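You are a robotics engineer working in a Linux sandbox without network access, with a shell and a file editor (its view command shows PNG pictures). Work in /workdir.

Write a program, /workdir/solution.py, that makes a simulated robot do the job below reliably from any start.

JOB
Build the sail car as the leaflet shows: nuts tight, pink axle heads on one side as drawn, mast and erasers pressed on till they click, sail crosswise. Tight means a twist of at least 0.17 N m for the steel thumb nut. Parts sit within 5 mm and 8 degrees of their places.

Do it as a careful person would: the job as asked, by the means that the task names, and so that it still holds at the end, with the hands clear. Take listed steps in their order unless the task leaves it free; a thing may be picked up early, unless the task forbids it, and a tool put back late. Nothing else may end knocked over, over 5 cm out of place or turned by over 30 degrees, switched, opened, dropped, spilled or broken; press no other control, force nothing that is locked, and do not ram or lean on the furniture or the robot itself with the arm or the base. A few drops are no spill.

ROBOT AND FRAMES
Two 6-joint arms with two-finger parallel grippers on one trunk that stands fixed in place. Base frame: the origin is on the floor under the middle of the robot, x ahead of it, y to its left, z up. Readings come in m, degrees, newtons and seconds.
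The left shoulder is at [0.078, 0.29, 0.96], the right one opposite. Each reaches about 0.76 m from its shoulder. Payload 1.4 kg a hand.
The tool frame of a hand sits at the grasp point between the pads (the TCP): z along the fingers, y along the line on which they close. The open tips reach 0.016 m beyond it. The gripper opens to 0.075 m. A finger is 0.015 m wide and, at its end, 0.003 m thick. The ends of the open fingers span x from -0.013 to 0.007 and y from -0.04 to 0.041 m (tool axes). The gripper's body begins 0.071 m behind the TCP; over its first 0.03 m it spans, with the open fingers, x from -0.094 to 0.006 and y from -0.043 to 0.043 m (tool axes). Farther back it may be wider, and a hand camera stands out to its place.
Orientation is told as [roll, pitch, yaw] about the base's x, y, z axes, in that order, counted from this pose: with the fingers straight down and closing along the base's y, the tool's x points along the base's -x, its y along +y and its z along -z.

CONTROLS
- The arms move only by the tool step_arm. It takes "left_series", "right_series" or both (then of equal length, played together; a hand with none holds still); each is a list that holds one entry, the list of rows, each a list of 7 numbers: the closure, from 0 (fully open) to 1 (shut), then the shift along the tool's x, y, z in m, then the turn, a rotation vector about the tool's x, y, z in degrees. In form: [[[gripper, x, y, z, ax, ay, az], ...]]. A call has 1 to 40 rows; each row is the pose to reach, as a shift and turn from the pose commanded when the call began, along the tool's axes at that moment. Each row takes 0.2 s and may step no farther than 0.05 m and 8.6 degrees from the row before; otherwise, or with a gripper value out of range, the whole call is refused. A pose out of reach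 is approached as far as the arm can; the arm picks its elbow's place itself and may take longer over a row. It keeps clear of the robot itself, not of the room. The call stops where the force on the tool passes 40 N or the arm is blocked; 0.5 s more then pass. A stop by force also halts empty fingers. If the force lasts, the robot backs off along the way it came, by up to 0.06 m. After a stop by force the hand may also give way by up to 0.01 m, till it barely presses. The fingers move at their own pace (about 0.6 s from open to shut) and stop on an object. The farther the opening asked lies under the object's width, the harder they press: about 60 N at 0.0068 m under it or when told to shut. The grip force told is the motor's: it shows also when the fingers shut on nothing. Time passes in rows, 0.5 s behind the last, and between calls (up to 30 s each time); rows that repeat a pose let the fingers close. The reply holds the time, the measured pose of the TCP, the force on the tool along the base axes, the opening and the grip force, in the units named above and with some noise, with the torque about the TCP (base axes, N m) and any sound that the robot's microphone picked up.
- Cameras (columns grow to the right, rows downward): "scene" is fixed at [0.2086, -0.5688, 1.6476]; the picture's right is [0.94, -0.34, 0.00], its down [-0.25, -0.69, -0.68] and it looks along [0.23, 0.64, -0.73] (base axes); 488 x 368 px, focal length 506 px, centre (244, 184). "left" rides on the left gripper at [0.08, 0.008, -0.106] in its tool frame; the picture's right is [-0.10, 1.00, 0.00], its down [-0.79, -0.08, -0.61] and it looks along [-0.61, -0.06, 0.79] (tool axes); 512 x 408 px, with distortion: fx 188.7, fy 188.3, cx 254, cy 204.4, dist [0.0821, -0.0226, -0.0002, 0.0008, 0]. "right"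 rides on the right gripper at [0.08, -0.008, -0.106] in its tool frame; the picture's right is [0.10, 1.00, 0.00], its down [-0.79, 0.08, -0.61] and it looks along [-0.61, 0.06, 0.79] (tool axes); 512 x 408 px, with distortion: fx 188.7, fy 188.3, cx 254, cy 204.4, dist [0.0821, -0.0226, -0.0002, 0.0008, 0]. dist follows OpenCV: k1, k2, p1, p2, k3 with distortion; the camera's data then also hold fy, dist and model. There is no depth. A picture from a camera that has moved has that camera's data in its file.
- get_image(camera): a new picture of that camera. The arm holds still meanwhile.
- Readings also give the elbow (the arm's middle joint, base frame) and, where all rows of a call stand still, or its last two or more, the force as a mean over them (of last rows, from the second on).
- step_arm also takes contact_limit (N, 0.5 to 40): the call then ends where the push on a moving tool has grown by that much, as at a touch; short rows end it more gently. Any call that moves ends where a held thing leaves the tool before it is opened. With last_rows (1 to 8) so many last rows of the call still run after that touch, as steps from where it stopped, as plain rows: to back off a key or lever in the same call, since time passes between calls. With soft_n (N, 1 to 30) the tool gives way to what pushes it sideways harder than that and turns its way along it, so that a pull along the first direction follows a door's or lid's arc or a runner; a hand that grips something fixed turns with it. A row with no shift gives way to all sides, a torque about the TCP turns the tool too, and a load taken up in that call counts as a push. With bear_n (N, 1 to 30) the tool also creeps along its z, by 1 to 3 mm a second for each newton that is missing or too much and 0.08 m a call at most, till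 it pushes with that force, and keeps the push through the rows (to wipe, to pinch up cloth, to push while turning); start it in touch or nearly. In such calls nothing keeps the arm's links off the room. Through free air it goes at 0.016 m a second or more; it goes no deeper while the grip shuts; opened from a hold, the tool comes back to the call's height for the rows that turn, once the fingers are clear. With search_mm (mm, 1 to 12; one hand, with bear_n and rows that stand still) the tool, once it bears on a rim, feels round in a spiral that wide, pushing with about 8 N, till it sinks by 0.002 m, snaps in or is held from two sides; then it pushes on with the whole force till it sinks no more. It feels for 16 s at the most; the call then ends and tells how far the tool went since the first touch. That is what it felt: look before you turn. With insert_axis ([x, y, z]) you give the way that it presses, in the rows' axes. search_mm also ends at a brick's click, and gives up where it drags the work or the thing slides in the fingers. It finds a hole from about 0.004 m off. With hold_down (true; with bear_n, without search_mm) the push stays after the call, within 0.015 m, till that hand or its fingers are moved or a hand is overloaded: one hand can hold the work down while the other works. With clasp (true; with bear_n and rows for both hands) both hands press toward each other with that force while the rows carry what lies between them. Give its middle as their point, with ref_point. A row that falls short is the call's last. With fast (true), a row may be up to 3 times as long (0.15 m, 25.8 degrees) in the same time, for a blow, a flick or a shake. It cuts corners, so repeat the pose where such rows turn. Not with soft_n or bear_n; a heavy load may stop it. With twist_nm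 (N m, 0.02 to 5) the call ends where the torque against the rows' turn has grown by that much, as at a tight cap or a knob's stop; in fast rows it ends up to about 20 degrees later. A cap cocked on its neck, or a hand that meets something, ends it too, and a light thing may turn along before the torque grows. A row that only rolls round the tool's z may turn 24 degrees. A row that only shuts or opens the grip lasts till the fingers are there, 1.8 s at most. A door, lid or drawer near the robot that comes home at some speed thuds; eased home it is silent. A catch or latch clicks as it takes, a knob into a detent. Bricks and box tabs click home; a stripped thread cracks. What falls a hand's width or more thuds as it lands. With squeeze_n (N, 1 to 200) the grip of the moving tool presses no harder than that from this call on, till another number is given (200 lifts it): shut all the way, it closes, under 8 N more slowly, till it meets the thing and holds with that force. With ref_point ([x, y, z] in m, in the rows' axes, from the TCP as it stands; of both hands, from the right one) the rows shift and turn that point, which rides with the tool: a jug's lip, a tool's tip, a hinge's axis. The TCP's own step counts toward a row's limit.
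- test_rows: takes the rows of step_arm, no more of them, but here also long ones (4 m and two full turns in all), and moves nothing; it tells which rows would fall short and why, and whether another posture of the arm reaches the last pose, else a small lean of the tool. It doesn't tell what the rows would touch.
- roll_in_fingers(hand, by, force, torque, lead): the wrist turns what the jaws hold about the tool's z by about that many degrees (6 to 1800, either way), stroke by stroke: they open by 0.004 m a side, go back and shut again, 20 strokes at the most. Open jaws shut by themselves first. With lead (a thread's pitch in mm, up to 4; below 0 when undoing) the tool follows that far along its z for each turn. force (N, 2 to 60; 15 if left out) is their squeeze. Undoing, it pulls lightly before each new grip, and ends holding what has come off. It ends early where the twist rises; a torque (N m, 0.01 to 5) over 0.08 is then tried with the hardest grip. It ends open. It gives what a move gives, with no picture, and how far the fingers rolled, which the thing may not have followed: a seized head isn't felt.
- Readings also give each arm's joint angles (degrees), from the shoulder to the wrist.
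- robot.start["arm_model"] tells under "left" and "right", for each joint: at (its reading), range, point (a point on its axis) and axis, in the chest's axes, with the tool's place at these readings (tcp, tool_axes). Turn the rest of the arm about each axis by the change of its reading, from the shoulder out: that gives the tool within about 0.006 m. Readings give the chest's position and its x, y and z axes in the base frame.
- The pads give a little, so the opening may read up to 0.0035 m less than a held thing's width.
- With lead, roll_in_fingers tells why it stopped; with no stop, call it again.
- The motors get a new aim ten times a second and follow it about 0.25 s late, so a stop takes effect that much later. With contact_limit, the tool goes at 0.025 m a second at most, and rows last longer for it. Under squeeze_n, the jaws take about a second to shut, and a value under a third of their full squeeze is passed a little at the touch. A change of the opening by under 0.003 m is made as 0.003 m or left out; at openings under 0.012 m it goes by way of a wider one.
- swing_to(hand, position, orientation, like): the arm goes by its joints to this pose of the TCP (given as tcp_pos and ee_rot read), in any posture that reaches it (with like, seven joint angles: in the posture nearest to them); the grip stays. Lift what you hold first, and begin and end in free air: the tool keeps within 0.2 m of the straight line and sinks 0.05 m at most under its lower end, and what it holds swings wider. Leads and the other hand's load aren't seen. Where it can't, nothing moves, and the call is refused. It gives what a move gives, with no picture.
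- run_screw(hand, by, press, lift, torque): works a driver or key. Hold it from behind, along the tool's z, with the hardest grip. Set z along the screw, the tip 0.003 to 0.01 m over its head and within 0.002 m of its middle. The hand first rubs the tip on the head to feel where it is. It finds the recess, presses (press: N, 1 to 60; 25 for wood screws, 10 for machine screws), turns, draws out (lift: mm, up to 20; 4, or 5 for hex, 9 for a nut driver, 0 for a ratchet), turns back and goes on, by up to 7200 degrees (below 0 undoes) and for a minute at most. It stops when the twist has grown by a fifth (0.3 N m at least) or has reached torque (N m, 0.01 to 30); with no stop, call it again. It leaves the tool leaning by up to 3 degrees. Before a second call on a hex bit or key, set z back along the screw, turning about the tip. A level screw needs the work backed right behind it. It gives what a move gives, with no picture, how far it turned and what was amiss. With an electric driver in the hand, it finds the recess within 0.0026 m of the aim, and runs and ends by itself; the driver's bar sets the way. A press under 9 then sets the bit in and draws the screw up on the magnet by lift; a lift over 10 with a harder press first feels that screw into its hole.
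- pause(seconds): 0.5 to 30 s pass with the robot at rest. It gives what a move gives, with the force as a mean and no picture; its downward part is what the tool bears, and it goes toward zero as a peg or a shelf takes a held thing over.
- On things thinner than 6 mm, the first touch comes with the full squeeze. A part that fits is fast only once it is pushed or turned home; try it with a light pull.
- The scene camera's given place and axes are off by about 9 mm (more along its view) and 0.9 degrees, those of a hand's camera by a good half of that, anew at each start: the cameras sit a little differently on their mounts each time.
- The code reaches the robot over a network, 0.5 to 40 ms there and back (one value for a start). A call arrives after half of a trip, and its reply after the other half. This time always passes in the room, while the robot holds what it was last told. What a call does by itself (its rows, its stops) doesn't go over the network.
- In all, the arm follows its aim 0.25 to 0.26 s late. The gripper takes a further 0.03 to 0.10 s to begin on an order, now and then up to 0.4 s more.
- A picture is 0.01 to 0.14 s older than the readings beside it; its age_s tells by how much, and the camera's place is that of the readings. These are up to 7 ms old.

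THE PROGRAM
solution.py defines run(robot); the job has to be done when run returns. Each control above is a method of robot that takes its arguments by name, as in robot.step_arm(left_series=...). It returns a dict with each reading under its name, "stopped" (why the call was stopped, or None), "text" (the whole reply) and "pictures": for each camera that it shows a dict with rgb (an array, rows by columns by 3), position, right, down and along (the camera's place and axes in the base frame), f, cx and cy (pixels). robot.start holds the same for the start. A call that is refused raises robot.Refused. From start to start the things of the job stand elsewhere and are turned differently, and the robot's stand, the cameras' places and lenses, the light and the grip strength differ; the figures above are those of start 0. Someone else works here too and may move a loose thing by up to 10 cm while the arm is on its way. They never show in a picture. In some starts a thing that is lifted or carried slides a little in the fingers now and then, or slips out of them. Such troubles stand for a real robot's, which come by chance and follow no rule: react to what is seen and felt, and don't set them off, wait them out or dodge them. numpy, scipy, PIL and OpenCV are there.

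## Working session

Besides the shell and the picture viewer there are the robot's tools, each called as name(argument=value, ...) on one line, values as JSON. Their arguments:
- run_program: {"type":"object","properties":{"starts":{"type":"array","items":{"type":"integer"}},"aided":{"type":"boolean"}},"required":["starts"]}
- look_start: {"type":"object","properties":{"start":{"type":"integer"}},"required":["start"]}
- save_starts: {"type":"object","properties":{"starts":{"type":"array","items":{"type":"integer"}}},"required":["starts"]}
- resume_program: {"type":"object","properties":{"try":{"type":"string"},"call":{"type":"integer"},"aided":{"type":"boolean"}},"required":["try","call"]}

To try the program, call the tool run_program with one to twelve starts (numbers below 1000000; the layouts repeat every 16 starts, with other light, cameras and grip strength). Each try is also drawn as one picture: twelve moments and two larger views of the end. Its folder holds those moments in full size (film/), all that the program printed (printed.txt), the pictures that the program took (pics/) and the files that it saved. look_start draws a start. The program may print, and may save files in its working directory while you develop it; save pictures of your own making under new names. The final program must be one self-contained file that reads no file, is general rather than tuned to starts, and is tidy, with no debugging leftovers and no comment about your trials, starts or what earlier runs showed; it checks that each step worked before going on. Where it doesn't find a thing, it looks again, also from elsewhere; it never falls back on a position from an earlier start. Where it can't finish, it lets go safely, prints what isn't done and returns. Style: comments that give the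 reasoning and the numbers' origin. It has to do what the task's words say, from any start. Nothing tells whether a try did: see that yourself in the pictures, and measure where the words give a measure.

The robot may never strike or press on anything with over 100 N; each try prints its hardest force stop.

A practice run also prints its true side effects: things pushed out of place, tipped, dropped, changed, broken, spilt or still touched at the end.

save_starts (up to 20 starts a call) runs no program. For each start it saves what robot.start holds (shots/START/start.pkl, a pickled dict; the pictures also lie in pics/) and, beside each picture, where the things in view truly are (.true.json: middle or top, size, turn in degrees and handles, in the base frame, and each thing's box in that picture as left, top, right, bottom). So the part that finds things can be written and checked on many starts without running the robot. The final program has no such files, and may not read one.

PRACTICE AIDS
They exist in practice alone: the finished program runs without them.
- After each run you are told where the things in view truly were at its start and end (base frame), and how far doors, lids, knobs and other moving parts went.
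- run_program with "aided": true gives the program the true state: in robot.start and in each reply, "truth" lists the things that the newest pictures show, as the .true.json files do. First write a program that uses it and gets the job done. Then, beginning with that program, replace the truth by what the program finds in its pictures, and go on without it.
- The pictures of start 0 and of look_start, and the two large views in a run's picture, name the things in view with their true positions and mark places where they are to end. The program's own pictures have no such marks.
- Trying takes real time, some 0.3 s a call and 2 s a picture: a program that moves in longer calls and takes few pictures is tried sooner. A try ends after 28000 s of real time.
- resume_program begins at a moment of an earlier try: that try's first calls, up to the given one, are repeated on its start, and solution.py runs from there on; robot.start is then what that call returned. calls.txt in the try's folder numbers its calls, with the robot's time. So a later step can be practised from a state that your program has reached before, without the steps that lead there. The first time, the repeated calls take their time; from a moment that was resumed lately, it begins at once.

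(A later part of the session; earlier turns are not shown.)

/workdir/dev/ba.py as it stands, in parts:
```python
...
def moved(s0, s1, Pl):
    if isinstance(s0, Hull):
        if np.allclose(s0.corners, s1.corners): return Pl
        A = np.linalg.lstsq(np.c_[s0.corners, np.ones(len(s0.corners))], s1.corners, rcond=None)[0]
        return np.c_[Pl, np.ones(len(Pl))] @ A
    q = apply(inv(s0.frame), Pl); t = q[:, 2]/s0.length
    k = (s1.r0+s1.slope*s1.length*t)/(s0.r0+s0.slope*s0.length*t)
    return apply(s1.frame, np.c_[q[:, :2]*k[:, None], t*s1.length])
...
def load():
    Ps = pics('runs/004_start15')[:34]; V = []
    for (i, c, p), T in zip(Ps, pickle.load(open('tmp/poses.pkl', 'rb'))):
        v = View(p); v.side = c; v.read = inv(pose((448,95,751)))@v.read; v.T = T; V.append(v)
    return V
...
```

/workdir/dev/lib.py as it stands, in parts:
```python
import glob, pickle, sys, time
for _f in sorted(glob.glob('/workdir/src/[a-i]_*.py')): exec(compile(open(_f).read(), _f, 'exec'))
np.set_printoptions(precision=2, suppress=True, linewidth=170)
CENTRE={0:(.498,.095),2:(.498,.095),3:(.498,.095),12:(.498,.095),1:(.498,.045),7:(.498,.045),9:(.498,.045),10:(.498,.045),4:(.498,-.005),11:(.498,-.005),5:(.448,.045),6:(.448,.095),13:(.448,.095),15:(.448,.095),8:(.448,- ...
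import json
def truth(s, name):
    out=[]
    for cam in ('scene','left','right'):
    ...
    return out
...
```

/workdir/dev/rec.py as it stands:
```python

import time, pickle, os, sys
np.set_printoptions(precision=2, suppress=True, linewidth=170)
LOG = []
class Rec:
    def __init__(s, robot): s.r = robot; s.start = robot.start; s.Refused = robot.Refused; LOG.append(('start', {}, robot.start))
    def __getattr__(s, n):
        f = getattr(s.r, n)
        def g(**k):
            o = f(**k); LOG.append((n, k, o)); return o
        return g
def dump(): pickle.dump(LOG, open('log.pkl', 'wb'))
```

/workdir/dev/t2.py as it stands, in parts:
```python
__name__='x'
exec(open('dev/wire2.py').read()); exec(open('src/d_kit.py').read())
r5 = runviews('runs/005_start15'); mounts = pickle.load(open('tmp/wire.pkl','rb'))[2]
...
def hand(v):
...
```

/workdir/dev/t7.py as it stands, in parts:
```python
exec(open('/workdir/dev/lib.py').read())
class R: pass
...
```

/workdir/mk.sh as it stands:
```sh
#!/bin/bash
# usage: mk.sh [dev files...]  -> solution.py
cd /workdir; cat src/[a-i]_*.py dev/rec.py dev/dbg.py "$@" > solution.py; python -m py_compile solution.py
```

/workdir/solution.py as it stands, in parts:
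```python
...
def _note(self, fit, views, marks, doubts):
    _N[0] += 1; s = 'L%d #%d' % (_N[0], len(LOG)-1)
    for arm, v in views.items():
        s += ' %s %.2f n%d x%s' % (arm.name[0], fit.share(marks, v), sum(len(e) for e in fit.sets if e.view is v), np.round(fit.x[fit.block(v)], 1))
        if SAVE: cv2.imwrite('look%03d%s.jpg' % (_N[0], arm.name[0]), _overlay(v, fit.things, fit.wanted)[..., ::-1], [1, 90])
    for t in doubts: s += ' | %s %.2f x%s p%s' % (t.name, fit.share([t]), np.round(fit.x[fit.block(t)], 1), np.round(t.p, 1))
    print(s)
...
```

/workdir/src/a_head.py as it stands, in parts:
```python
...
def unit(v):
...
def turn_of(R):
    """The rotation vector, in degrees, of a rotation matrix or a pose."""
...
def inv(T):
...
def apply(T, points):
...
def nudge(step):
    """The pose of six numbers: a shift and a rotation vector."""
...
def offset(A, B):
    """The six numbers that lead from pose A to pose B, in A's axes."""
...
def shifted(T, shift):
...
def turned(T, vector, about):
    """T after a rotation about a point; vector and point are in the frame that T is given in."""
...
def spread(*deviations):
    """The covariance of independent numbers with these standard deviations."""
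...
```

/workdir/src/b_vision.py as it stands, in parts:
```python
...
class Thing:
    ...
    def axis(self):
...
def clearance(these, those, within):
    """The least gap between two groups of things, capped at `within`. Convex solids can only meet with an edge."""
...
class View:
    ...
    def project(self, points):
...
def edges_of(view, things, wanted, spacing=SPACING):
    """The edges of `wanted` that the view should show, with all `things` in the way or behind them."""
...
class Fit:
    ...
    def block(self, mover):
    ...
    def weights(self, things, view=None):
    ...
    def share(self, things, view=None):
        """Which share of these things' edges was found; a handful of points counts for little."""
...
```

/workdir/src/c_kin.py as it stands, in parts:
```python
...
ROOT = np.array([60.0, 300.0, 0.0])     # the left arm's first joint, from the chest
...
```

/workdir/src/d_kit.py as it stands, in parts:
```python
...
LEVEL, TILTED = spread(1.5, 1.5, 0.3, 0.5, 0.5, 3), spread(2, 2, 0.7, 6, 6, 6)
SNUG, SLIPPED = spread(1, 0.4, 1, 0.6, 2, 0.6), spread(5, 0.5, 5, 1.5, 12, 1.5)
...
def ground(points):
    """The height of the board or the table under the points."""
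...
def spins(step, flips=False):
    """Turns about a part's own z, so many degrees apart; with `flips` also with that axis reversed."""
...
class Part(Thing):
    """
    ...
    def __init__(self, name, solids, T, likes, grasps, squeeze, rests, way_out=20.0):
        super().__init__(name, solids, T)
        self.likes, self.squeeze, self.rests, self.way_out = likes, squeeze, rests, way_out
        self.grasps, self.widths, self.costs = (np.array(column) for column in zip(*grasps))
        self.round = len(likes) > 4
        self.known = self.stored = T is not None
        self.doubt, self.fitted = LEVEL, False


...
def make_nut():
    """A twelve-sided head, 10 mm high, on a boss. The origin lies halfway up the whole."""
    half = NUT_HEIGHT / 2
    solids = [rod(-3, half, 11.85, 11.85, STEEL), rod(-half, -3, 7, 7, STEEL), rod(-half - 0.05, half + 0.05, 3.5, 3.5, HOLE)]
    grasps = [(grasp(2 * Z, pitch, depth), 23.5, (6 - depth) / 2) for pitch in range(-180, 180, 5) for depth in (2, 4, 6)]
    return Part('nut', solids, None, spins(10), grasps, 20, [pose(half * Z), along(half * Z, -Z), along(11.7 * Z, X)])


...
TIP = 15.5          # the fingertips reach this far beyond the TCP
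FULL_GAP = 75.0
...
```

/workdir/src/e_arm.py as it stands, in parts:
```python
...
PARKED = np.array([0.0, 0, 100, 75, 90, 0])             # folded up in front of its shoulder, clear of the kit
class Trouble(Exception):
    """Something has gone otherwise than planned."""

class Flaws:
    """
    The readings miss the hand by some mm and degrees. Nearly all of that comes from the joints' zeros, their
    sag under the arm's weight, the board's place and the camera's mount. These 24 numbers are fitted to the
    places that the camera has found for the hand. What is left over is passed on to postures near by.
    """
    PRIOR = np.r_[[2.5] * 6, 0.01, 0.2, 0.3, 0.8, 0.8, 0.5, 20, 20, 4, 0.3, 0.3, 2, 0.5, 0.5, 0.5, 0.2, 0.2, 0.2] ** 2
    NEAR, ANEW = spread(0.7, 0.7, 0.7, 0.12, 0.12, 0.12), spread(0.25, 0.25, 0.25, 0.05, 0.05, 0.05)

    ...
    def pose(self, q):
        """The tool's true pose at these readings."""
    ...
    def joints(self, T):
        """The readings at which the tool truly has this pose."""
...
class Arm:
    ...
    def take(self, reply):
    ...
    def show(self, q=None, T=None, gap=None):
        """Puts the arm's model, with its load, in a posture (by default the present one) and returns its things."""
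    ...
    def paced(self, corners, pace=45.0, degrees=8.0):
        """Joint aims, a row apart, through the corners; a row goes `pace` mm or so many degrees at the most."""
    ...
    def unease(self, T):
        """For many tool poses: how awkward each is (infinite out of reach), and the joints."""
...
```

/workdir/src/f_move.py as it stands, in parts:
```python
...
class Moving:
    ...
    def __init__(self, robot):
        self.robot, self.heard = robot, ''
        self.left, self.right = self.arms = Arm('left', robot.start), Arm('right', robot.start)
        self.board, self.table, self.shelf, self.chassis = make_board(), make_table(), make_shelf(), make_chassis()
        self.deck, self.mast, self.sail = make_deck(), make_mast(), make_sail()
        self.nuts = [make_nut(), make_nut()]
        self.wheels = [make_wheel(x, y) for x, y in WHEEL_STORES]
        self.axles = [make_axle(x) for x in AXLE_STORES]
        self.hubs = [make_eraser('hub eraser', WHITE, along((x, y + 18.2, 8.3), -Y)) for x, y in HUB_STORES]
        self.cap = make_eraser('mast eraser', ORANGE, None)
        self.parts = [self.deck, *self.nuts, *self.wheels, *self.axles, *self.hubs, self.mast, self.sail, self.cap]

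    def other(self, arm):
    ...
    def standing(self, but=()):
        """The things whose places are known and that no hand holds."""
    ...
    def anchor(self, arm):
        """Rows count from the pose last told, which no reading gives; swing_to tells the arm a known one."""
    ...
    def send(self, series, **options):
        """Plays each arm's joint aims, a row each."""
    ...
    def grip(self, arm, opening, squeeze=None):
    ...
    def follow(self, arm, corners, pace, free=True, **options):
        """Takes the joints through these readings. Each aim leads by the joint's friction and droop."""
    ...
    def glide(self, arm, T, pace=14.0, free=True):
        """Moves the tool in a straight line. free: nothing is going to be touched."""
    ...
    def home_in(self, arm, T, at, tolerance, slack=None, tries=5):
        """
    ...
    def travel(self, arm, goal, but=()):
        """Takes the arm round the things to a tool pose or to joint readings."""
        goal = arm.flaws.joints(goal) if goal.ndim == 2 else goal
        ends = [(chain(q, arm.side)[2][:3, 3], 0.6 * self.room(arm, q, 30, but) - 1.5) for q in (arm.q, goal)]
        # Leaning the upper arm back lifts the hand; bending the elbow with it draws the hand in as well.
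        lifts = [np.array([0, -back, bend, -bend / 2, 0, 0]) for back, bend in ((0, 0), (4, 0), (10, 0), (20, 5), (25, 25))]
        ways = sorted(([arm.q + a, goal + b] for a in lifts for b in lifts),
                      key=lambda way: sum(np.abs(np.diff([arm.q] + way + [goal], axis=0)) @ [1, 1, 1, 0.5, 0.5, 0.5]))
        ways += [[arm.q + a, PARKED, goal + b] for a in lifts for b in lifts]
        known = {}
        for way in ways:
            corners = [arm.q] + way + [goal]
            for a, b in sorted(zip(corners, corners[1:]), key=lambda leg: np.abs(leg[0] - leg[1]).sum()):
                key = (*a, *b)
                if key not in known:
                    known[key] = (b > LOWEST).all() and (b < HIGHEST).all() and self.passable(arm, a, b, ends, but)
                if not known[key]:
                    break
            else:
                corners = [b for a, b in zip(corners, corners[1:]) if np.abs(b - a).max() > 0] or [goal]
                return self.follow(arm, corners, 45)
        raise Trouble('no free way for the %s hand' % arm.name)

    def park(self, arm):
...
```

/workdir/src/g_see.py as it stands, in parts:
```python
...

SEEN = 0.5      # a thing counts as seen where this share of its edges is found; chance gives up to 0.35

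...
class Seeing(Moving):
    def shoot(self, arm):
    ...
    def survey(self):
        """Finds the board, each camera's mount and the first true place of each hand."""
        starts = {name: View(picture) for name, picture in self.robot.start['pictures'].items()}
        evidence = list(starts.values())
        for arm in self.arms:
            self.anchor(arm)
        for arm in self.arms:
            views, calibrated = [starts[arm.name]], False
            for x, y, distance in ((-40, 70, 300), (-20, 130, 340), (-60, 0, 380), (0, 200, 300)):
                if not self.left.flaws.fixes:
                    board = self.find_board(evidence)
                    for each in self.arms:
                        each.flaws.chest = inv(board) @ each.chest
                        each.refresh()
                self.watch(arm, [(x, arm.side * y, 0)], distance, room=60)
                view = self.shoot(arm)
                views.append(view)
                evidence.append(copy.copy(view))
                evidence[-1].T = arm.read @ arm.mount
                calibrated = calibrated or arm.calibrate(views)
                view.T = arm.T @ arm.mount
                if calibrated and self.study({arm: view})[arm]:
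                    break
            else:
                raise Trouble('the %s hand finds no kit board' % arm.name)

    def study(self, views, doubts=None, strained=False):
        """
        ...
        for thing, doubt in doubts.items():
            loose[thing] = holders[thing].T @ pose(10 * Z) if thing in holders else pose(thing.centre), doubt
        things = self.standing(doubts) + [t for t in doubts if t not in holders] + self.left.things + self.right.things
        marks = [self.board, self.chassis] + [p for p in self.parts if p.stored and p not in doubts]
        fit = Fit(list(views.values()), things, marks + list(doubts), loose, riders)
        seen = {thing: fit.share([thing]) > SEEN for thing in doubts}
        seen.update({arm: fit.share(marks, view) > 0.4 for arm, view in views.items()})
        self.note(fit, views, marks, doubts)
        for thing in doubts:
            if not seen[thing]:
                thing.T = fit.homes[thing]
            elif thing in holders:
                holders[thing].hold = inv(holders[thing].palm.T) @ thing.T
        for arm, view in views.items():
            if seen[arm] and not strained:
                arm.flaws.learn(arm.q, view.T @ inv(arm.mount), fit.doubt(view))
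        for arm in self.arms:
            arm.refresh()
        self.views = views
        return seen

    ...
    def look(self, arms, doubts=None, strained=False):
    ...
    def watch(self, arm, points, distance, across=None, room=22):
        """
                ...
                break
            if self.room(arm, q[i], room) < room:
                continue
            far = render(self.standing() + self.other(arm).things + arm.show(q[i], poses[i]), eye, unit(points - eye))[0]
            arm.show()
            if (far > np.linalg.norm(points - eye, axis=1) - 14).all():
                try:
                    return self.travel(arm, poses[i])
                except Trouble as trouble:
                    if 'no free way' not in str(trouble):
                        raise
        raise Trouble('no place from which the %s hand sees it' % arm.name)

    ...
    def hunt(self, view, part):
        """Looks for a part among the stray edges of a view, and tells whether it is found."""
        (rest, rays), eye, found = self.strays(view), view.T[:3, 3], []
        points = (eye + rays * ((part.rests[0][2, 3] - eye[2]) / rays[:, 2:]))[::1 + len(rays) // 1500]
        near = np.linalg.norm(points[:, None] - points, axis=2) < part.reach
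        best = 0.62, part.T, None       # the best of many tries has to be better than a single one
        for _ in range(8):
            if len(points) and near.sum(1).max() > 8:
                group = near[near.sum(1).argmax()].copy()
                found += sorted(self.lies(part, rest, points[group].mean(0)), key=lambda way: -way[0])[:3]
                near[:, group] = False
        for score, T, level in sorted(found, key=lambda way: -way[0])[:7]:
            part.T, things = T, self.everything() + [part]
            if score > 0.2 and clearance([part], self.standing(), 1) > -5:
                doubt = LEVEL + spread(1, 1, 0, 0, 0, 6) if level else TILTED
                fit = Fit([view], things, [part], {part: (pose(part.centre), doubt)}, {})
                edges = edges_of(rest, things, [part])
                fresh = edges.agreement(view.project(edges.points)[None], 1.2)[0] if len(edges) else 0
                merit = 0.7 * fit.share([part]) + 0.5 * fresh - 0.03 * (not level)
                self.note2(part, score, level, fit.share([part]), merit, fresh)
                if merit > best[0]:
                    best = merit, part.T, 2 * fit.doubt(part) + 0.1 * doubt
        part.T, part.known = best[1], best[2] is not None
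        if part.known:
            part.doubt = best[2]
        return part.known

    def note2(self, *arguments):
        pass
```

```bash
cd /workdir && python - <<'EOF'
p='src/g_see.py'; s=open(p).read()
s=s.replace("SEEN = 0.5      # a thing counts as seen where this share of its edges is found; chance gives up to 0.35",
"SEEN = 0.42     # a thing counts as seen where this share of its edges is found; chance gives up to 0.35")
s=s.replace("for x, y, distance in ((-40, 70, 300), (-20, 130, 340), (-60, 0, 380), (0, 200, 300)):","for x, y, distance in ((-90, 70, 290), (-20, 130, 340), (-60, 0, 380), (0, 200, 300)):")
s=s.replace('''                if calibrated and self.study({arm: view})[arm]:
                    break
''','''                if calibrated and self.study({arm: view})[arm]:
                    self.hunt_all(view)
                    break
''')
s=s.replace('''        for thing in doubts:
            if not seen[thing]:
                thing.T = fit.homes[thing]
            elif thing in holders:
                holders[thing].hold = inv(holders[thing].palm.T) @ thing.T
''','''        for thing in doubts:
            if not seen[thing]:
                thing.T = fit.homes[thing]
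            elif thing in holders:
                holders[thing].hold = inv(holders[thing].palm.T) @ thing.T
        for part in marks[2:]:
            if fit.weights([part]).sum() > 40 and fit.share([part]) < 0.2 < fit.share(marks) - 0.3:
                part.lose()
''')
s=s.replace('''        part.T, part.known = best[1], best[2] is not None
        if part.known:
            part.doubt = best[2]
        return part.known
''','''        part.T, part.known = best[1], best[2] is not None
        if part.known:
            part.doubt, part.sure = best[2], best[0] > 0.8 and np.linalg.norm(part.centre - eye) < 230
        return part.known

    def hunt_all(self, view):
        """Steel goes last: its edges may have any colour, so another part could pass for it."""
        missed = set()
        for part in sorted(self.parts, key=lambda part: part.name == 'nut'):
            if not part.known and part.name not in missed and not self.hunt(view, part):
                missed.add(part.name)

    def peer(self, point, distance):
        """Looks at a point with the nearer free hand, and for all parts that are missing."""
        for arm in sorted(self.arms, key=lambda arm: np.linalg.norm(apply(arm.flaws.base, ROOT * [1, arm.side, 1]) - point)):
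            if not arm.load:
                try:
                    self.park(self.other(arm))
                    self.watch(arm, [point], distance)
                except NoWay:
                    continue
                if self.look([arm])[arm]:
                    return self.hunt_all(self.views[arm])

    def seek(self, part):
        """Looks from one place after the other, beginning near the part's last one, and then from close by."""
        spots = [np.array([x, y, 0.0]) for x in (-140, 0, 130) for y in (-270, -90, 90, 270)]
        for spot in [None] + 2 * sorted(spots, key=lambda spot: np.linalg.norm(spot - part.centre)):
            if spot is not None:
                self.peer(spot, 250 + self.random.uniform(-40, 40))
            if part.known and not part.sure:
                part.lose()
                self.peer(part.centre, 160)
                part.sure = part.known and np.linalg.norm(part.centre - min(
                    (view.T[:3, 3] for view in self.views.values()), key=lambda eye: np.linalg.norm(eye - part.centre))) < 230
            if part.known and part.sure:
                return
        raise Trouble('the %s is nowhere to be seen' % part.name)
''')
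s=s.replace('''                except Trouble as trouble:
                    if 'no free way' not in str(trouble):
                        raise
        raise Trouble('no place''','''                except NoWay:
                    pass
        raise NoWay('no place''')
open(p,'w').write(s)

p='src/e_arm.py'; s=open(p).read()
s=s.replace('''class Flaws:''','''class NoWay(Trouble):
    """No clear way was found; nothing has moved."""


class Flaws:''')
open(p,'w').write(s)

p='src/f_move.py'; s=open(p).read()
s=s.replace("raise Trouble('no free way","raise NoWay('no free way").replace("self.robot, self.heard = robot, ''","self.robot, self.heard, self.random = robot, '', np.random.default_rng(1)")
open(p,'w').write(s)

p='src/d_kit.py'; s=open(p).read()
s=s.replace('''        self.known = self.stored = T is not None
        self.doubt, self.fitted = LEVEL, False
''','''        self.known = self.sure = self.stored = T is not None
        self.doubt, self.fitted, self.roomy = LEVEL, False, {}

    def lose(self):
        self.known = self.sure = self.stored = self.fitted = False
''')
s=s.replace("    return Part('nut', solids, None, spins(10)","    return Part('nut', solids, None, spins(10)")
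open(p,'w').write(s)
EOF
cat > src/h_handle.py <<'EOF'


# ---------------------------------------------------------------------------------------------
# Choosing grasps, picking parts up, and bringing them to their places.
# ---------------------------------------------------------------------------------------------

PLAY = 4.0          # the least gap between an opened finger and the part, in mm
# The corners of the fingertips; then those of the fingers' heels, the body, the motor and the camera.
TIP_CORNERS = np.array([(x, y, TIP) for x in (7.2, -5.2) for y in (-1, 1)])
BULK = np.array([(x, y, -64) for x in (-96, 7) for y in (-47, 47)] + [(-55, 0, -44), (-80, 0, -150), (-44, 36, -150),
                (-44, -36, -150), (-80, 0, -240), (-5, 0, -240), (66, 25, -95), (66, -25, -95), (95, 25, -115),
                (95, -25, -115), (112, 0, -142)])


def backed_off(T, length):
    """Tool poses drawn back from a grasp: halfway between upward and back along the fingers, between the pads."""
    up = unit(Z - T[..., :3, 1] * T[..., 2:3, 1])
    T = T.copy()
    T[..., :3, 3] += length * unit(up - T[..., :3, 2])
    return T


def crowding(fingers, bulk):
    """The cost of these gaps: the fingertips are placed to about 1 mm, the rest of the hand to about 5."""
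    cost = (np.maximum(3.5 - fingers, 0) / 1.5) ** 2 + (np.maximum(20 - bulk, 0) / 7) ** 2
    return np.where((fingers > 0.8) & (bulk > 7), cost, np.inf)


class Stay:
    """All the ways for an arm to hold a part while it goes through some poses; the hand is open at the last."""

    def __init__(self, arm, part, poses):
        self.arm, self.part = arm, part
        self.places = np.array(poses)[:, None] @ part.likes
        tools = self.places[:, :, None] @ part.grasps
        self.tools = np.concatenate([tools, backed_off(tools[-1:], 35)])
        unease, self.q = arm.unease(self.tools)
        tips = np.einsum('...ij,...pj->...pi', tools[-1, ..., :3, :3], TIP_CORNERS * np.c_[
            np.ones(len(part.widths)), part.widths / 2 + PLAY + 2.4, np.ones(len(part.widths))][:, None])
        tips, bulk = tips + tools[-1, ..., None, :3, 3], BULK @ tools[-1, ..., :3, :3].swapaxes(-1, -2) + tools[-1, ..., None, :3, 3]
        self.ease = unease.max(0)
        self.cost = self.ease + crowding(*[(p[..., 2] - ground(p)).min(-1) for p in (tips, bulk)])
        self.checked = np.zeros(self.cost.shape, bool)

    def check(self, like, g, things):
        """Replaces the cost of one way, which so far knows of the ground alone, by its true one."""
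        if not self.checked[like, g]:
            arm, fingers, bulk = self.arm, 3.5, 20
            for T, q in list(zip(self.tools[:, like, g], self.q[:, like, g]))[::-1]:
                if crowding(fingers, bulk) < np.inf:
                    arm.show(q, T, self.part.widths[g] + 2 * PLAY)
                    fingers = clearance(arm.fingers, things, fingers)
                    bulk = clearance([arm.palm] + arm.links, things, bulk)
            cost = max(self.cost[like, g], self.ease[like, g] + crowding(fingers, bulk))
            # Poses close to a crowded one are likely to be crowded too, and are put back in the queue.
            close = np.abs(self.tools[-1, ..., :3, :] - self.tools[-1, like, g, :3]) @ [1, 1, 1, 0.02]
            self.cost[(close.sum(-1) < 1.0) & ~self.checked] += 0.25 * min(cost - self.cost[like, g], 2)
            self.cost[like, g], self.checked[like, g] = cost, True


class Plan:
    """An arm, a grasp, and the part's poses (of those that look the same) where it is taken and put."""

    def __init__(self, source, goal, s, d, g, cost):
        self.arm, self.part, self.cost = source.arm, source.part, cost
        self.like, self.places = self.part.likes[s], goal.places[:, d]
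        self.grasp, self.width = self.part.grasps[g], self.part.widths[g]


class Handling(Seeing):

    def suits(self, arm, part, g):
        """Whether the part keeps clear of the hand that holds it, but for the pads."""
        if (arm.side, g) not in part.roomy:
            arm.show(PARKED, part.T @ part.grasps[g], part.widths[g] + 1.5)
            part.roomy[arm.side, g] = clearance([part], arm.fingers, 1) > 0 and clearance([part], [arm.palm], 6) >= 6
        return part.roomy[arm.side, g]

    def plan(self, part, source, goal, arms=None, rate=None, patience=150):
        """
        The best way to take the part from the poses `source` (lifted, lying) through the poses `goal`, or None.
        rate(stay) may add costs for the ways to hold it at the goal.
        """
        pairs = [(Stay(arm, part, source), Stay(arm, part, goal)) for arm in arms or self.arms]
        own = [part.costs.astype(float) for _ in pairs]
        for _, stay in pairs if rate else ():
            extra = rate(stay)
            stay.ease, stay.cost = stay.ease + extra, stay.cost + extra
        best = None
        for count in range(patience):
            totals = np.array([a.cost.min(0) + b.cost.min(0) + c for (a, b), c in zip(pairs, own)])
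            n, g = np.unravel_index(totals.argmin(), totals.shape)
            if totals[n, g] + 0.3 + count / 50 >= (best.cost if best else np.inf):
                break
            (a, b), arm = pairs[n], pairs[n][0].arm
            s, d = a.cost[:, g].argmin(), b.cost[:, g].argmin()
            things = self.standing([part]) + self.other(arm).show(PARKED)
            if self.suits(arm, part, g):
                b.check(d, g, things)
                if b.cost[d, g] < np.inf:
                    a.check(s, g, things)
            else:
                own[n][g] = np.inf
            cost = a.cost[s, g] + b.cost[d, g] + own[n][g]
            if cost < (best.cost if best else np.inf):
                best = Plan(a, b, s, d, g, cost)
        for arm in self.arms:
            arm.show()
        return best

    def lying(self, part, T):
        return [shifted(T, part.way_out * Z), T]

    def opening_at(self, arm, T, width, part):
        """The widest opening, up to 9 mm a side more than the part needs, that doesn't crowd the fingers."""
        q, gaps = arm.flaws.joints(T), []
        openings = np.minimum(width + 2 * np.array([PLAY, 6.5, 9]), FULL_GAP)
        for opening in openings:
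            arm.show(q, T, opening)
            gaps.append(clearance(arm.fingers, self.standing([part]), 4))
        arm.show()
        return float(openings[np.array(gaps) > gaps[0] - 0.5].max())

    def pick(self, plan):
        arm, part = plan.arm, plan.part
        part.T = part.T @ plan.like
        self.park(self.other(arm))
        arm.opening = self.opening_at(arm, part.T @ plan.grasp, plan.width, part)
        self.travel(arm, backed_off(part.T @ plan.grasp, 35))
        if not self.look([arm], {part: part.doubt})[part]:
            part.lose()
            self.hunt_all(self.views[arm])
            raise Trouble('the %s is no longer where it was' % part.name)
        T = part.T @ plan.grasp
        self.glide(arm, backed_off(T, 14))
        self.home_in(arm, backed_off(T, 14), TIP * Z, 1.5)
        self.glide(arm, backed_off(T, 0.5), 9)
        self.home_in(arm, T, TIP * Z, 1.0, tries=3)
        miss = offset(T, arm.T)
        self.grip(arm, 0, part.squeeze)
        part.stored = part.fitted = False
        if not -5 < arm.gap - plan.width < 2.5:
            self.let_go(arm, plan.width, part)
            part.sure = False
            raise Trouble('the %s is not between the pads' % part.name)
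        # The pads centre the part and square it up; the other errors stay in the hold.
        arm.load, arm.hold, arm.width = part, inv(plan.grasp @ nudge(miss * [1, 0, 1, 0, 1, 0])), plan.width
        self.glide(arm, shifted(arm.T, part.way_out * Z), 12, free=False)

    def check_hold(self, arm, helper=()):
        """Looks how the part lies in the hand."""
        part = arm.load
        if arm.gap > arm.width - 6:
            views = {each: self.shoot(each) for each in (arm, *helper)}
            homes = {view: view.T for view in views.values()}
            for doubt in (SNUG, SLIPPED):
                if self.study(views, {part: doubt})[part]:
                    return
                for view, home in homes.items():
                    view.T = home
        raise Trouble('the %s is not in the hand as it was taken' % part.name)

    def tool_for(self, arm, place):
        return place @ inv(arm.hold)

    def relax(self, arm):
        """Takes the strain out of the soft joints, so that the hand stays where it is when it lets go."""
        self.send({arm: arm.paced([arm.aim, arm.q + arm.droop], 15)})

    def let_go(self, arm, width=None, part=None):
        part, width = part or arm.load, width or arm.width
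        arm.load = None
        self.grip(arm, self.opening_at(arm, arm.T, width, part))
        self.glide(arm, backed_off(arm.T, 35), 12)
EOF
cat > dev/dbg.py <<'EOF'

def _overlay(view, things, wanted, z=2, hand=()):
    im = cv2.resize(view.rgb.astype(np.uint8), None, fx=z, fy=z, interpolation=cv2.INTER_CUBIC)
    e = edges_of(view, things, wanted, 3)
    for p in view.project(e.points):
        q = np.rint((p+0.5)*z-0.5).astype(int); im[q[1], q[0]] = (255, 0, 0)
    return im
_N = [0]
_F = open('dbg.txt', 'w', buffering=1)
def dbg(*a): print('#%d t%.0f c%.0f' % (calls(), LOG[-1][2].get('time_s', 0), time.process_time()), *a, file=_F)
def calls(): return len(LOG) - 1 + BASE[0]
BASE = [0]
def r1(v): return np.round(np.asarray(v, float), 1) + 0
def _note(self, fit, views, marks, doubts):
    _N[0] += 1; s = 'L%d' % _N[0]
    for arm, v in views.items():
        s += ' %s %.2f n%d x%s' % (arm.name[0], fit.share(marks, v), sum(len(e) for e in fit.sets if e.view is v), r1(fit.x[fit.block(v)]))
        if SAVE: cv2.imwrite('look%03d%s.jpg' % (_N[0], arm.name[0]), _overlay(v, fit.things, fit.wanted)[..., ::-1], [1, 90])
    for t in doubts: s += ' | %s %.2f n%d x%s p%s z%s' % (t.name, fit.share([t]), fit.weights([t]).sum(), r1(fit.x[fit.block(t)]), r1(t.p), np.round(t.axis, 2) + 0)
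    dbg(s)
SAVE = True
Seeing.note = _note
def _wrap(cls, name, after):
    f = getattr(cls, name)
    def g(self, *a, **k):
        o = f(self, *a, **k); after(self, o, *a, **k); return o
    setattr(cls, name, g)
_M = [0]
def _n2(self, part, score, level, share, merit, fresh): _M[0] = max(_M[0], merit)
Seeing.note2 = _n2
def _hunted(self, o, view, part):
    dbg('hunt', part.name, o, '%.2f' % _M[0], *((r1(part.centre), np.round(part.axis, 2), part.sure) if o else ())); _M[0] = 0
_wrap(Seeing, 'hunt', _hunted)
def _planned(self, o, part, *a, **k):
    if o: dbg('plan', part.name, o.arm.name, 'cost %.1f' % o.cost, 'z src', np.round((part.T @ o.like @ o.grasp)[:3, 2], 2), 'dst', np.round((o.places[-1] @ o.grasp)[:3, 2], 2), 'q', np.round(o.arm.flaws.joints(o.places[-1] @ o.grasp)))
    else: dbg('plan', part.name, None)
_wrap(Handling, 'plan', _planned)
_wrap(Moving, 'home_in', lambda self, o, arm, T, at, *a, **k: dbg('  home', o, r1(apply(arm.T, at) - apply(T, at)), r1(turn_of(arm.T @ inv(T)))))
_wrap(Moving, 'grip', lambda self, o, arm, *a, **k: dbg('  grip', arm.name, *a, 'gap %.1f' % arm.gap))

_ARM = ('q', 'aim', 'droop', 'opening', 'mount', 'hold', 'width')
_PART = ('T', 'known', 'sure', 'stored', 'doubt', 'fitted')
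def checkpoint(c, name, **extra):
    st = dict(call=calls(), chassis=c.chassis.T, parts=[{k: getattr(p, k) for k in _PART} for p in c.parts], extra=extra,
              arms=[dict({k: getattr(a, k, None) for k in _ARM}, flaws=dict(a.flaws.__dict__), load=c.parts.index(a.load) if a.load else None) for a in c.arms],
              start=START[0])
    pickle.dump(st, open('cp_%s.pkl' % name, 'wb')); dbg('checkpoint', name); print('checkpoint', name, calls())
START = [None]
def restore(cls, robot):
    """A fresh object, or, in a resumed try, the one of the checkpoint named in dev/resume.txt."""
    if robot.start['time_s'] < 0.5:
        START[0] = robot.start
        return cls(robot), None
    st = pickle.load(open('/workdir/' + open('/workdir/dev/resume.txt').read().strip(), 'rb'))
    now, robot.start = robot.start, st['start']; START[0] = st['start']; BASE[0] = st['call']
    c = cls(robot); c.chassis.T = st['chassis']
    for p, d in zip(c.parts, st['parts']): p.__dict__.update(d)
    for a, d in zip(c.arms, st['arms']):
        a.flaws.__dict__.update(d.pop('flaws')); n = d.pop('load'); a.__dict__.update(d)
        a.load = None if n is None else c.parts[n]; q = a.q; a.take(now)
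        if np.abs(q - a.q).max() > 0.3: print('resume: joints differ', a.q - q)
    return c, st['extra']
def said(reply=None):
    return [l for l in (reply or LOG[-1][2])['text'].splitlines() if not l.startswith(('left_', 'right_', 'chest', 'time_s'))]
EOF
cat > dev/e7.py <<'EOF'
def feed_test(c, arm, place, contact, depth):
    """place: final part pose; contact: height over it at first touch"""
    at = arm.hold[:3, 3]
    T = lambda h: c.tool_for(arm, shifted(place, h * Z))
    c.glide(arm, T(contact + 2.5), 9)
    c.home_in(arm, T(contact + 2), at, 0.4, Z, 6)
    for h in (contact - 4, -3):
        c.glide(arm, T(h), 5, free=False)
        dbg('fed to', h, 'part at', r1(arm.load.p - place[:3, 3]), r1(turn_of(arm.load.T @ inv(place))), said())
def run(robot):
    robot = Rec(robot)
    try:
        c, extra = restore(Handling, robot)
        c.survey()
        for p in c.nuts + [c.cap]: c.seek(p)
        checkpoint(c, 'found')
        place = pose((0, 0, 36))
        plan = c.plan(c.deck, c.lying(c.deck, c.deck.T), [shifted(place, 30 * Z), place])
        c.pick(plan); arm = plan.arm
        c.travel(arm, c.tool_for(arm, plan.places[0]))
        c.check_hold(arm)
        feed_test(c, arm, plan.places[-1], 20, 20)
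        c.relax(arm); c.let_go(arm)
        c.look([arm], {c.deck: LEVEL})
        checkpoint(c, 'deck')
        nut = min(c.nuts, key=lambda n: -n.axis[2]); place = pose((-28, 0, 47))
        plan = c.plan(nut, c.lying(nut, nut.T), [shifted(place, 22 * Z), place])
        c.pick(plan); arm = plan.arm
        c.travel(arm, c.tool_for(arm, plan.places[0]))
        c.check_hold(arm)
        checkpoint(c, 'nuthover', place=plan.places[-1], arm=arm.name)
        feed_test(c, arm, plan.places[-1], 12, 12)
        c.look([arm], {nut: SNUG}, True)
    finally:
        dump()
EOF
./mk.sh dev/e7.py && echo ok
```

```text
ok
```

run_program(starts=[15,4])

```text
start 15: the program ran to its end; ended at 70 s after 54 calls; force stops 0; side effects: car nut1 is still touched; picture: runs/010_start15/film.png
truly, at the start (base frame, m): yellow axle pencil middle [0.328, 0.335, 0.768], turned -12.0 degrees; blue car wheel middle [0.448, 0.285, 0.776], turned 0.0 degrees; blue car wheel middle [0.423, -0.095, 0.776], turned 0.0 degrees; yellow axle pencil middle [0.568, 0.335, 0.768], turned -12.0 degrees; blue car wheel middle [0.448, 0.365, 0.776], turned 0.0 degrees; blue car wheel middle [0.423, -0.175, 0.776], turned 0.0 degrees; green car deck middle [0.333, -0.16, 0.763], turned 0.0 degrees; striped card sail middle [0.568, -0.18, 0.788], turned -90.0 degrees; white hub eraser middle [0.498, -0.095, 0.759], turned 90.0 degrees; white hub eraser middle [0.498, -0.175, 0.759], turned 90.0 degrees; steel thumb nut middle [0.316, 0.146, 0.758], turned -75.0 degrees; steel thumb nut middle [0.317, 0.081, 0.758], turned -175.0 degrees; purple mast pencil middle [0.568, -0.075, 0.832], turned -90.0 degrees; orange mast eraser middle [0.563, 0.154, 0.759], turned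 73.0 degrees; car chassis middle [0.465, 0.095, 0.784], turned -90.0 degrees; sail car kit board middle [0.448, 0.095, 0.759], turned -90.0 degrees
truly, at the end (base frame, m): yellow axle pencil middle [0.328, 0.335, 0.768], turned -13.0 degrees; blue car wheel middle [0.448, 0.285, 0.776], turned 0.0 degrees; blue car wheel middle [0.423, -0.095, 0.776], turned 0.0 degrees; yellow axle pencil middle [0.568, 0.335, 0.768], turned -13.0 degrees; blue car wheel middle [0.423, -0.175, 0.776], turned 0.0 degrees; green car deck middle [0.449, 0.095, 0.787], turned 90.0 degrees; striped card sail middle [0.568, -0.18, 0.788], turned -90.0 degrees; white hub eraser middle [0.498, -0.095, 0.759], turned 90.0 degrees; white hub eraser middle [0.498, -0.175, 0.759], turned 90.0 degrees; steel thumb nut middle [0.316, 0.146, 0.758], turned -75.0 degrees; steel thumb nut middle [0.42, 0.095, 0.804], turned -164.0 degrees; purple mast pencil middle [0.568, -0.075, 0.832], turned -90.0 degrees; orange mast eraser middle [0.563, 0.154, 0.759], turned 73.0 degrees; car chassis middle [0.466, 0.095, 0.784], turned -90.0 degrees; sail car kit board middle [0.448, 0.095, 0.759], turned -90.0 degrees; sail car leaflet middle [0.731, 0.121, 0.873], turned -86.0 degrees
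checkpoint found 13
checkpoint deck 35
checkpoint nuthover 44

start 4: the program ran to its end; ended at 86 s after 65 calls; force stops 0; side effects: car nut1 is still touched; picture: runs/010_start4/film.png
truly, at the start (base frame, m): yellow axle pencil middle [0.378, 0.235, 0.768], turned -12.0 degrees; blue car wheel middle [0.498, 0.185, 0.776], turned 0.0 degrees; blue car wheel middle [0.473, -0.195, 0.776], turned 0.0 degrees; yellow axle pencil middle [0.618, 0.235, 0.768], turned -12.0 degrees; blue car wheel middle [0.498, 0.265, 0.776], turned 0.0 degrees; blue car wheel middle [0.473, -0.275, 0.776], turned 0.0 degrees; green car deck middle [0.383, -0.26, 0.763], turned 0.0 degrees; striped card sail middle [0.618, -0.28, 0.788], turned -90.0 degrees; white hub eraser middle [0.548, -0.195, 0.759], turned 90.0 degrees; white hub eraser middle [0.548, -0.275, 0.759], turned 90.0 degrees; steel thumb nut middle [0.378, 0.034, 0.758], turned 76.0 degrees; steel thumb nut middle [0.373, -0.12, 0.758], turned 90.0 degrees; purple mast pencil middle [0.618, -0.175, 0.832], turned -90.0 degrees; orange mast eraser middle [0.419, -0.083, 0.759], turned 159.0 degrees
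truly, at the end (base frame, m): blue car wheel middle [0.498, 0.185, 0.776], turned 0.0 degrees; blue car wheel middle [0.473, -0.195, 0.776], turned 0.0 degrees; yellow axle pencil middle [0.618, 0.235, 0.768], turned -13.0 degrees; blue car wheel middle [0.498, 0.265, 0.776], turned 0.0 degrees; blue car wheel middle [0.473, -0.275, 0.776], turned 0.0 degrees; green car deck middle [0.497, -0.006, 0.787], turned -90.0 degrees; striped card sail middle [0.618, -0.28, 0.788], turned -90.0 degrees; white hub eraser middle [0.548, -0.195, 0.759], turned 90.0 degrees; white hub eraser middle [0.548, -0.275, 0.759], turned 90.0 degrees; steel thumb nut middle [0.378, 0.034, 0.758], turned 76.0 degrees; steel thumb nut middle [0.47, -0.005, 0.804], turned 80.0 degrees; purple mast pencil middle [0.618, -0.175, 0.832], turned -90.0 degrees; orange mast eraser middle [0.419, -0.083, 0.759], turned 159.0 degrees; car chassis middle [0.515, -0.005, 0.784], turned -90.0 degrees; sail car kit board middle [0.498, -0.005, 0.759], turned -90.0 degrees; sail car leaflet middle [0.811, -0.072, 0.873], turned -90.0 degrees
checkpoint found 24
checkpoint deck 46
checkpoint nuthover 55
```

```bash
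cd /workdir && cut -c1-260 runs/010_start15/dbg.txt; echo; tail -n 22 runs/010_start4/dbg.txt | cut -c1-260; tail -3 runs/010_start4/calls.txt | cut -c1-300
```

```text
#4 t0 c1 L1 l 0.89 n2974 x[  4.8 -12.2   1.5   0.    1.8  -0.4]
#4 t0 c2 hunt mast eraser True 0.97 [114.9  57.    8.3] [-0.26 -0.97 -0.  ] False
#4 t0 c3 hunt nut True 0.94 [-131.9   51.     7. ] [-0.  0.  1.] False
#4 t0 c5 hunt nut True 0.94 [-131.  -14.    7.] [0. 0. 1.] False
#6 t0 c5 L2 r 0.85 n2657 x[  3.7 -12.8  -6.1  -0.4  -1.6  -2.1]
#9 t0 c6 L3 l 0.77 n2249 x[-0.9  3.3  2.  -0.3  0.3 -0.2]
#9 t0 c7 hunt nut True 0.90 [-132.2   51.1    7.1] [0. 0. 1.] True
#11 t0 c7 L4 l 0.79 n2008 x[ 1.7 -0.5  1.5 -0.1  0.2  0.1]
#11 t0 c9 hunt nut True 0.86 [-131.2  -13.9    7.1] [ 0. -0.  1.] True
#13 t0 c9 L5 l 0.76 n535 x[-1.3  1.7  1.3 -0.1 -0.2 -0.2]
#13 t0 c10 hunt mast eraser True 1.02 [115.1  58.9   8.3] [0.28 0.96 0.  ] True
#13 t0 c10 checkpoint found
#13 t0 c11 plan deck left cost 4.2 z src [-0.   -0.34 -0.94] dst [ 0.34  0.   -0.94] q [ 30.  36.  97.  27. 101.  28.]
#15 t0 c11 L6 l 0.69 n1621 x[ 2.9 -1.4  2.   0.   0.5  0.1] | deck 0.57 n279 x[ 0.5 -0.3  0.1  0.   0.1  0. ] p[-114.5 -255.3   12.1] z[0. 0. 1.]
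#16 t30 c11   home True [-0.1  0.4 -0.8] [0.1 0.1 0.1]
#18 t32 c11   home True [-0.1 -0.7 -0.4] [0. 0. 0.]
#19 t34 c11   grip left 0 25 gap 55.1
#22 t0 c11 L7 l 0.79 n2162 x[0.6 0.  0.3 0.1 0.  0.1] | deck 0.88 n285 x[-0.4 -0.1 -0.4  0.   0.   0. ] p[-2.5  1.3 63.7] z[ 0.   -0.01  1.  ]
#29 t45 c11   home True [ 0.2  0.2 -0.2] [0.  0.1 0.1]
#30 t46 c11 fed to 16 part at [-1.   0.8 14.4] [ 0.1  0.4 -0.1] ["left joints allow a turn about the tool's z of: [150.0, -90.0]"]
#31 t48 c11 fed to -3 part at [ 0.5 -0.5 -0.8] [ 0.   0.1 -0.1] ["left joints allow a turn about the tool's z of: [150.0, -90.0]"]
#33 t50 c12   grip left 74.0 gap 74.2
#35 t0 c12 L8 l 0.76 n2542 x[-0.4  0.8  0.2 -0.1  0.  -0.2] | deck 0.96 n276 x[-0.1 -0.3  0.3 -0.2 -0.2  0. ] p[ 0.8 -0.4 36. ] z[0. 0. 1.]
#35 t0 c12 checkpoint deck
#35 t0 c12 plan nut left cost 0.3 z src [-0.  0. -1.] dst [ 0.  0. -1.] q [31. 48. 75. 55. 91.  0.]
#37 t0 c12 L9 l 0.81 n1358 x[-0.8  0.7  0.1 -0.1 -0.2 -0.3] | nut 0.85 n53 x[ 0.  -0.2  0.   0.   0.1 -0.1] p[-131.2  -14.1    7.1] z[0. 0. 1.]
#39 t56 c12   home True [-0.3 -0.5 -0.4] [-0.1 -0.1  0. ]
#40 t57 c12   home True [-0.2  0.   0.8] [0. 0. 0.]
#41 t59 c12   grip left 0 20 gap 24.1
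#44 t0 c13 L10 l 0.86 n2044 x[-0.7  0.3 -0.5  0.  -0.3  0.1] | nut 0.85 n55 x[ 0.1 -0.1 -0.1  0.  -1.2  0. ] p[-28.6  -1.6  67.8] z[-0.02  0.01  1.  ]
#44 t0 c13 checkpoint nuthover
#51 t68 c13   home False [0.1 0.4 0.2] [0.  0.2 0. ]
#52 t69 c13 fed to 8 part at [ 0.8 -0.5  9.3] [-0.1 -0.1  0. ] ["left joints allow a turn about the tool's z of: [120.0, -120.0]"]
#53 t70 c13 fed to -3 part at [ 1.6 -0.7  5.4] [-0.1 -0.1  0. ] ["left joints allow a turn about the tool's z of: [120.0, -120.0]"]
#54 t0 c13 L11 l 0.81 n2021 x[ 1.2  0.  -0.5  0.   0.3  0. ] | nut 0.88 n61 x[ 0.  -0.1 -0.1  0.  -0.7  0. ] p[-27.6  -0.2  53. ] z[-0.01  0.01  1.  ]

#26 t0 c16 L11 r 0.85 n1743 x[ 0.3 -0.2 -0.3  0.1 -0.1  0. ] | deck 0.62 n261 x[ 0.   0.   0.2 -0.4  0.1 -0.1] p[-115.  -255.    12.2] z[0.   0.01 1.  ]
#27 t46 c16   home True [ 0.7 -0.6  1.1] [ 0.2 -0.2 -0.2]
#29 t48 c16   home True [-0.4 -0.6 -0.2] [-0.1  0.  -0.3]
#30 t49 c16   grip right 0 25 gap 55.3
#33 t0 c16 L12 r 0.81 n2030 x[ 1.4  0.7 -1.  -0.1 -0.2 -0.1] | deck 0.92 n278 x[ 0.2  0.3 -1.8  0.2 -0.4 -0.1] p[-2.4  0.8 69.7] z[0.   0.01 1.  ]
#40 t61 c16   home False [-2.  -1.4 -2.2] [0.  0.2 0. ]
#41 t62 c16 fed to 16 part at [ 0.1 -0.4 17.9] [ 0.3 -0.3  0. ] ["right joints allow a turn about the tool's z of: [80.0, -150.0]"]
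#42 t64 c16 fed to -3 part at [-0.4 -1.5  0. ] [0.1 0.  0. ] ["right joints allow a turn about the tool's z of: [80.0, -150.0]"]
#44 t66 c16   grip right 74.0 gap 74.2
#46 t0 c17 L13 r 0.80 n2402 x[-1.1 -1.4  0.9  0.2  0.1  0.2] | deck 0.94 n285 x[-0.2 -0.4 -0.3 -0.1 -0.2  0. ] p[-0.6 -1.1 36.9] z[-0.01  0.    1.  ]
#46 t0 c17 checkpoint deck
#46 t0 c17 plan nut right cost 1.5 z src [ 0.3   0.17 -0.94] dst [ 0.32  0.12 -0.94] q [37. 51. 68. 42. 96. 16.]
#48 t0 c17 L14 r 0.82 n2253 x[ 0.6  0.5  0.4  0.2  0.1 -0.2] | nut 0.84 n58 x[-0.1 -0.1  0.   0.1 -0.2  0. ] p[-125.2 -115.1    7. ] z[0. 0. 1.]
#49 t71 c17   home True [-0.3 -1.1  0.9] [-0.2  0.  -0.1]
#51 t73 c17   home True [-0.4 -0.4 -0.1] [0.  0.  0.1]
#52 t75 c17   grip right 0 20 gap 23.5
#55 t0 c18 L15 r 0.86 n2028 x[ 0.2 -0.4 -0.6  0.   0.   0. ] | nut 0.87 n51 x[ 1.1  0.2  0.7  0.  -0.2  0. ] p[-28.9  -2.6  67.8] z[0. 0. 1.]
#55 t0 c18 checkpoint nuthover
#62 t84 c18   home False [-0.4 -1.   0.2] [ 0.  -0.1  0. ]
#63 t85 c18 fed to 8 part at [ 0.4  0.4 10. ] [ 0.1 -0.3  0.1] ["right joints allow a turn about the tool's z of: [100.0, -140.0]"]
#64 t86 c18 fed to -3 part at [0.8 0.  4.9] [ 0.2 -0.4 -0.1] ["right joints allow a turn about the tool's z of: [100.0, -140.0]"]
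#65 t0 c18 L16 r 0.86 n1917 x[-0.1  0.5 -0.5  0.1 -0.1 -0.1] | nut 0.90 n50 x[ 0.1  0.   0.   0.  -0.8  0. ] p[-27.5   0.4  52.3] z[-0.02 -0.01  1.  ]
63 85.1 s step_arm
64 86.4 s step_arm
65 86.4 s get_image
```

```bash
cd /workdir
cat > dev/e8.py <<'EOF'
def feed_test(c, arm, place, contact, depth):
    at = arm.hold[:3, 3]
    T = lambda h: c.tool_for(arm, shifted(place, h * Z))
    c.glide(arm, T(contact + 2.5), 9)
    c.home_in(arm, T(contact + 2), at, 0.6, Z, 3)
    for h in (3,):
        c.glide(arm, T(h), 5, free=False)
        dbg('fed to', h, 'part at', r1(arm.load.p - place[:3, 3]), r1(turn_of(arm.load.T @ inv(place))), said())
def run(robot):
    robot = Rec(robot)
    try:
        c, extra = restore(Handling, robot)
        arm = getattr(c, extra['arm']); nut = arm.load; place = extra['place']
        feed_test(c, arm, place, 12, 12)
        G = inv(arm.hold); stud = place[:3, 3] * [1, 1, 0]
        def T(yaw, z): return turned(pose(stud + z * Z, place[:3, :3]) @ G, yaw * Z, stud)
        yaw, z, total = 0, 53, 0
        for k in range(12):
            ys = np.arange(yaw, -101, -10)
            try:
                c.send({arm: arm.paced([arm.aim] + [arm.flaws.joints(T(y, z - 1.5)) + arm.droop for y in ys], 45, 8)}, twist_nm=0.2)
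            except Trouble as t:
                dbg('stop', t, said()); stopped = True
            else: stopped = False
            total += yaw - turn_of(arm.T @ inv(T(0, z)))[2]
            dbg('stroke total %.0f' % total, 'nut', r1(nut.p), 'lag', np.round(arm.aim - arm.q, 2), LOG[-1][2][arm.name + '_ft_torque'], 'gap %.1f' % arm.gap, said()[1:])
            arm.load = None
            c.grip(arm, 42)
            if stopped: c.anchor(arm)
            now = turn_of(arm.T @ inv(T(0, z)))[2]
            c.follow(arm, [arm.flaws.joints(T(y, z)) for y in np.linspace(now, 100, 20)], 45)
            dbg('back', r1(offset(T(100, z), arm.T)))
            nut.T = pose(stud + z * Z)
            c.look([arm], {nut: spread(0.3, 0.3, 1.5, 0.3, 0.3, 0.3)}); z = nut.p[2]
            if stopped: checkpoint(c, 'tight', arm=arm.name, G=G, place=place); break
            yaw = 100
            c.grip(arm, 0, 20)
            arm.load = nut; arm.hold = inv(G)
    finally:
        dump()
EOF
echo runs/010_start15/cp_nuthover.pkl > dev/resume.txt; ./mk.sh dev/e8.py
```

```text
(no output)
```

resume_program(try="010_start15", call=44)

```text
start 15: the program ran to its end; ended at 270 s after 65 calls; force stops 0; side effects: car nut1 is still touched; picture: runs/011_start15/film.png
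truly, at the start (base frame, m): yellow axle pencil middle [0.328, 0.335, 0.768], turned -12.0 degrees; blue car wheel middle [0.448, 0.285, 0.776], turned 0.0 degrees; blue car wheel middle [0.423, -0.095, 0.776], turned 0.0 degrees; yellow axle pencil middle [0.568, 0.335, 0.768], turned -12.0 degrees; blue car wheel middle [0.448, 0.365, 0.776], turned 0.0 degrees; blue car wheel middle [0.423, -0.175, 0.776], turned 0.0 degrees; green car deck middle [0.333, -0.16, 0.763], turned 0.0 degrees; striped card sail middle [0.568, -0.18, 0.788], turned -90.0 degrees; white hub eraser middle [0.498, -0.095, 0.759], turned 90.0 degrees; white hub eraser middle [0.498, -0.175, 0.759], turned 90.0 degrees; steel thumb nut middle [0.316, 0.146, 0.758], turned -75.0 degrees; steel thumb nut middle [0.317, 0.081, 0.758], turned -175.0 degrees; purple mast pencil middle [0.568, -0.075, 0.832], turned -90.0 degrees; orange mast eraser middle [0.563, 0.154, 0.759], turned 73.0 degrees; car chassis middle [0.465, 0.095, 0.784], turned -90.0 degrees; sail car kit board middle [0.448, 0.095, 0.759], turned -90.0 degrees
truly, at the end (base frame, m): yellow axle pencil middle [0.328, 0.335, 0.768], turned -13.0 degrees; blue car wheel middle [0.448, 0.285, 0.776], turned 0.0 degrees; blue car wheel middle [0.423, -0.095, 0.776], turned 0.0 degrees; yellow axle pencil middle [0.568, 0.335, 0.768], turned -13.0 degrees; blue car wheel middle [0.423, -0.175, 0.776], turned 0.0 degrees; green car deck middle [0.449, 0.095, 0.787], turned 89.0 degrees; striped card sail middle [0.568, -0.18, 0.788], turned -90.0 degrees; white hub eraser middle [0.498, -0.095, 0.759], turned 90.0 degrees; white hub eraser middle [0.498, -0.175, 0.759], turned 90.0 degrees; steel thumb nut middle [0.316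, 0.146, 0.758], turned -75.0 degrees; steel thumb nut middle [0.42, 0.096, 0.798], turned 179.0 degrees; purple mast pencil middle [0.568, -0.075, 0.832], turned -90.0 degrees; orange mast eraser middle [0.563, 0.154, 0.759], turned 73.0 degrees; car chassis middle [0.466, 0.095, 0.784], turned -91.0 degrees; sail car kit board middle [0.448, 0.095, 0.759], turned -90.0 degrees; sail car leaflet middle [0.731, 0.121, 0.873], turned -86.0 degrees
```

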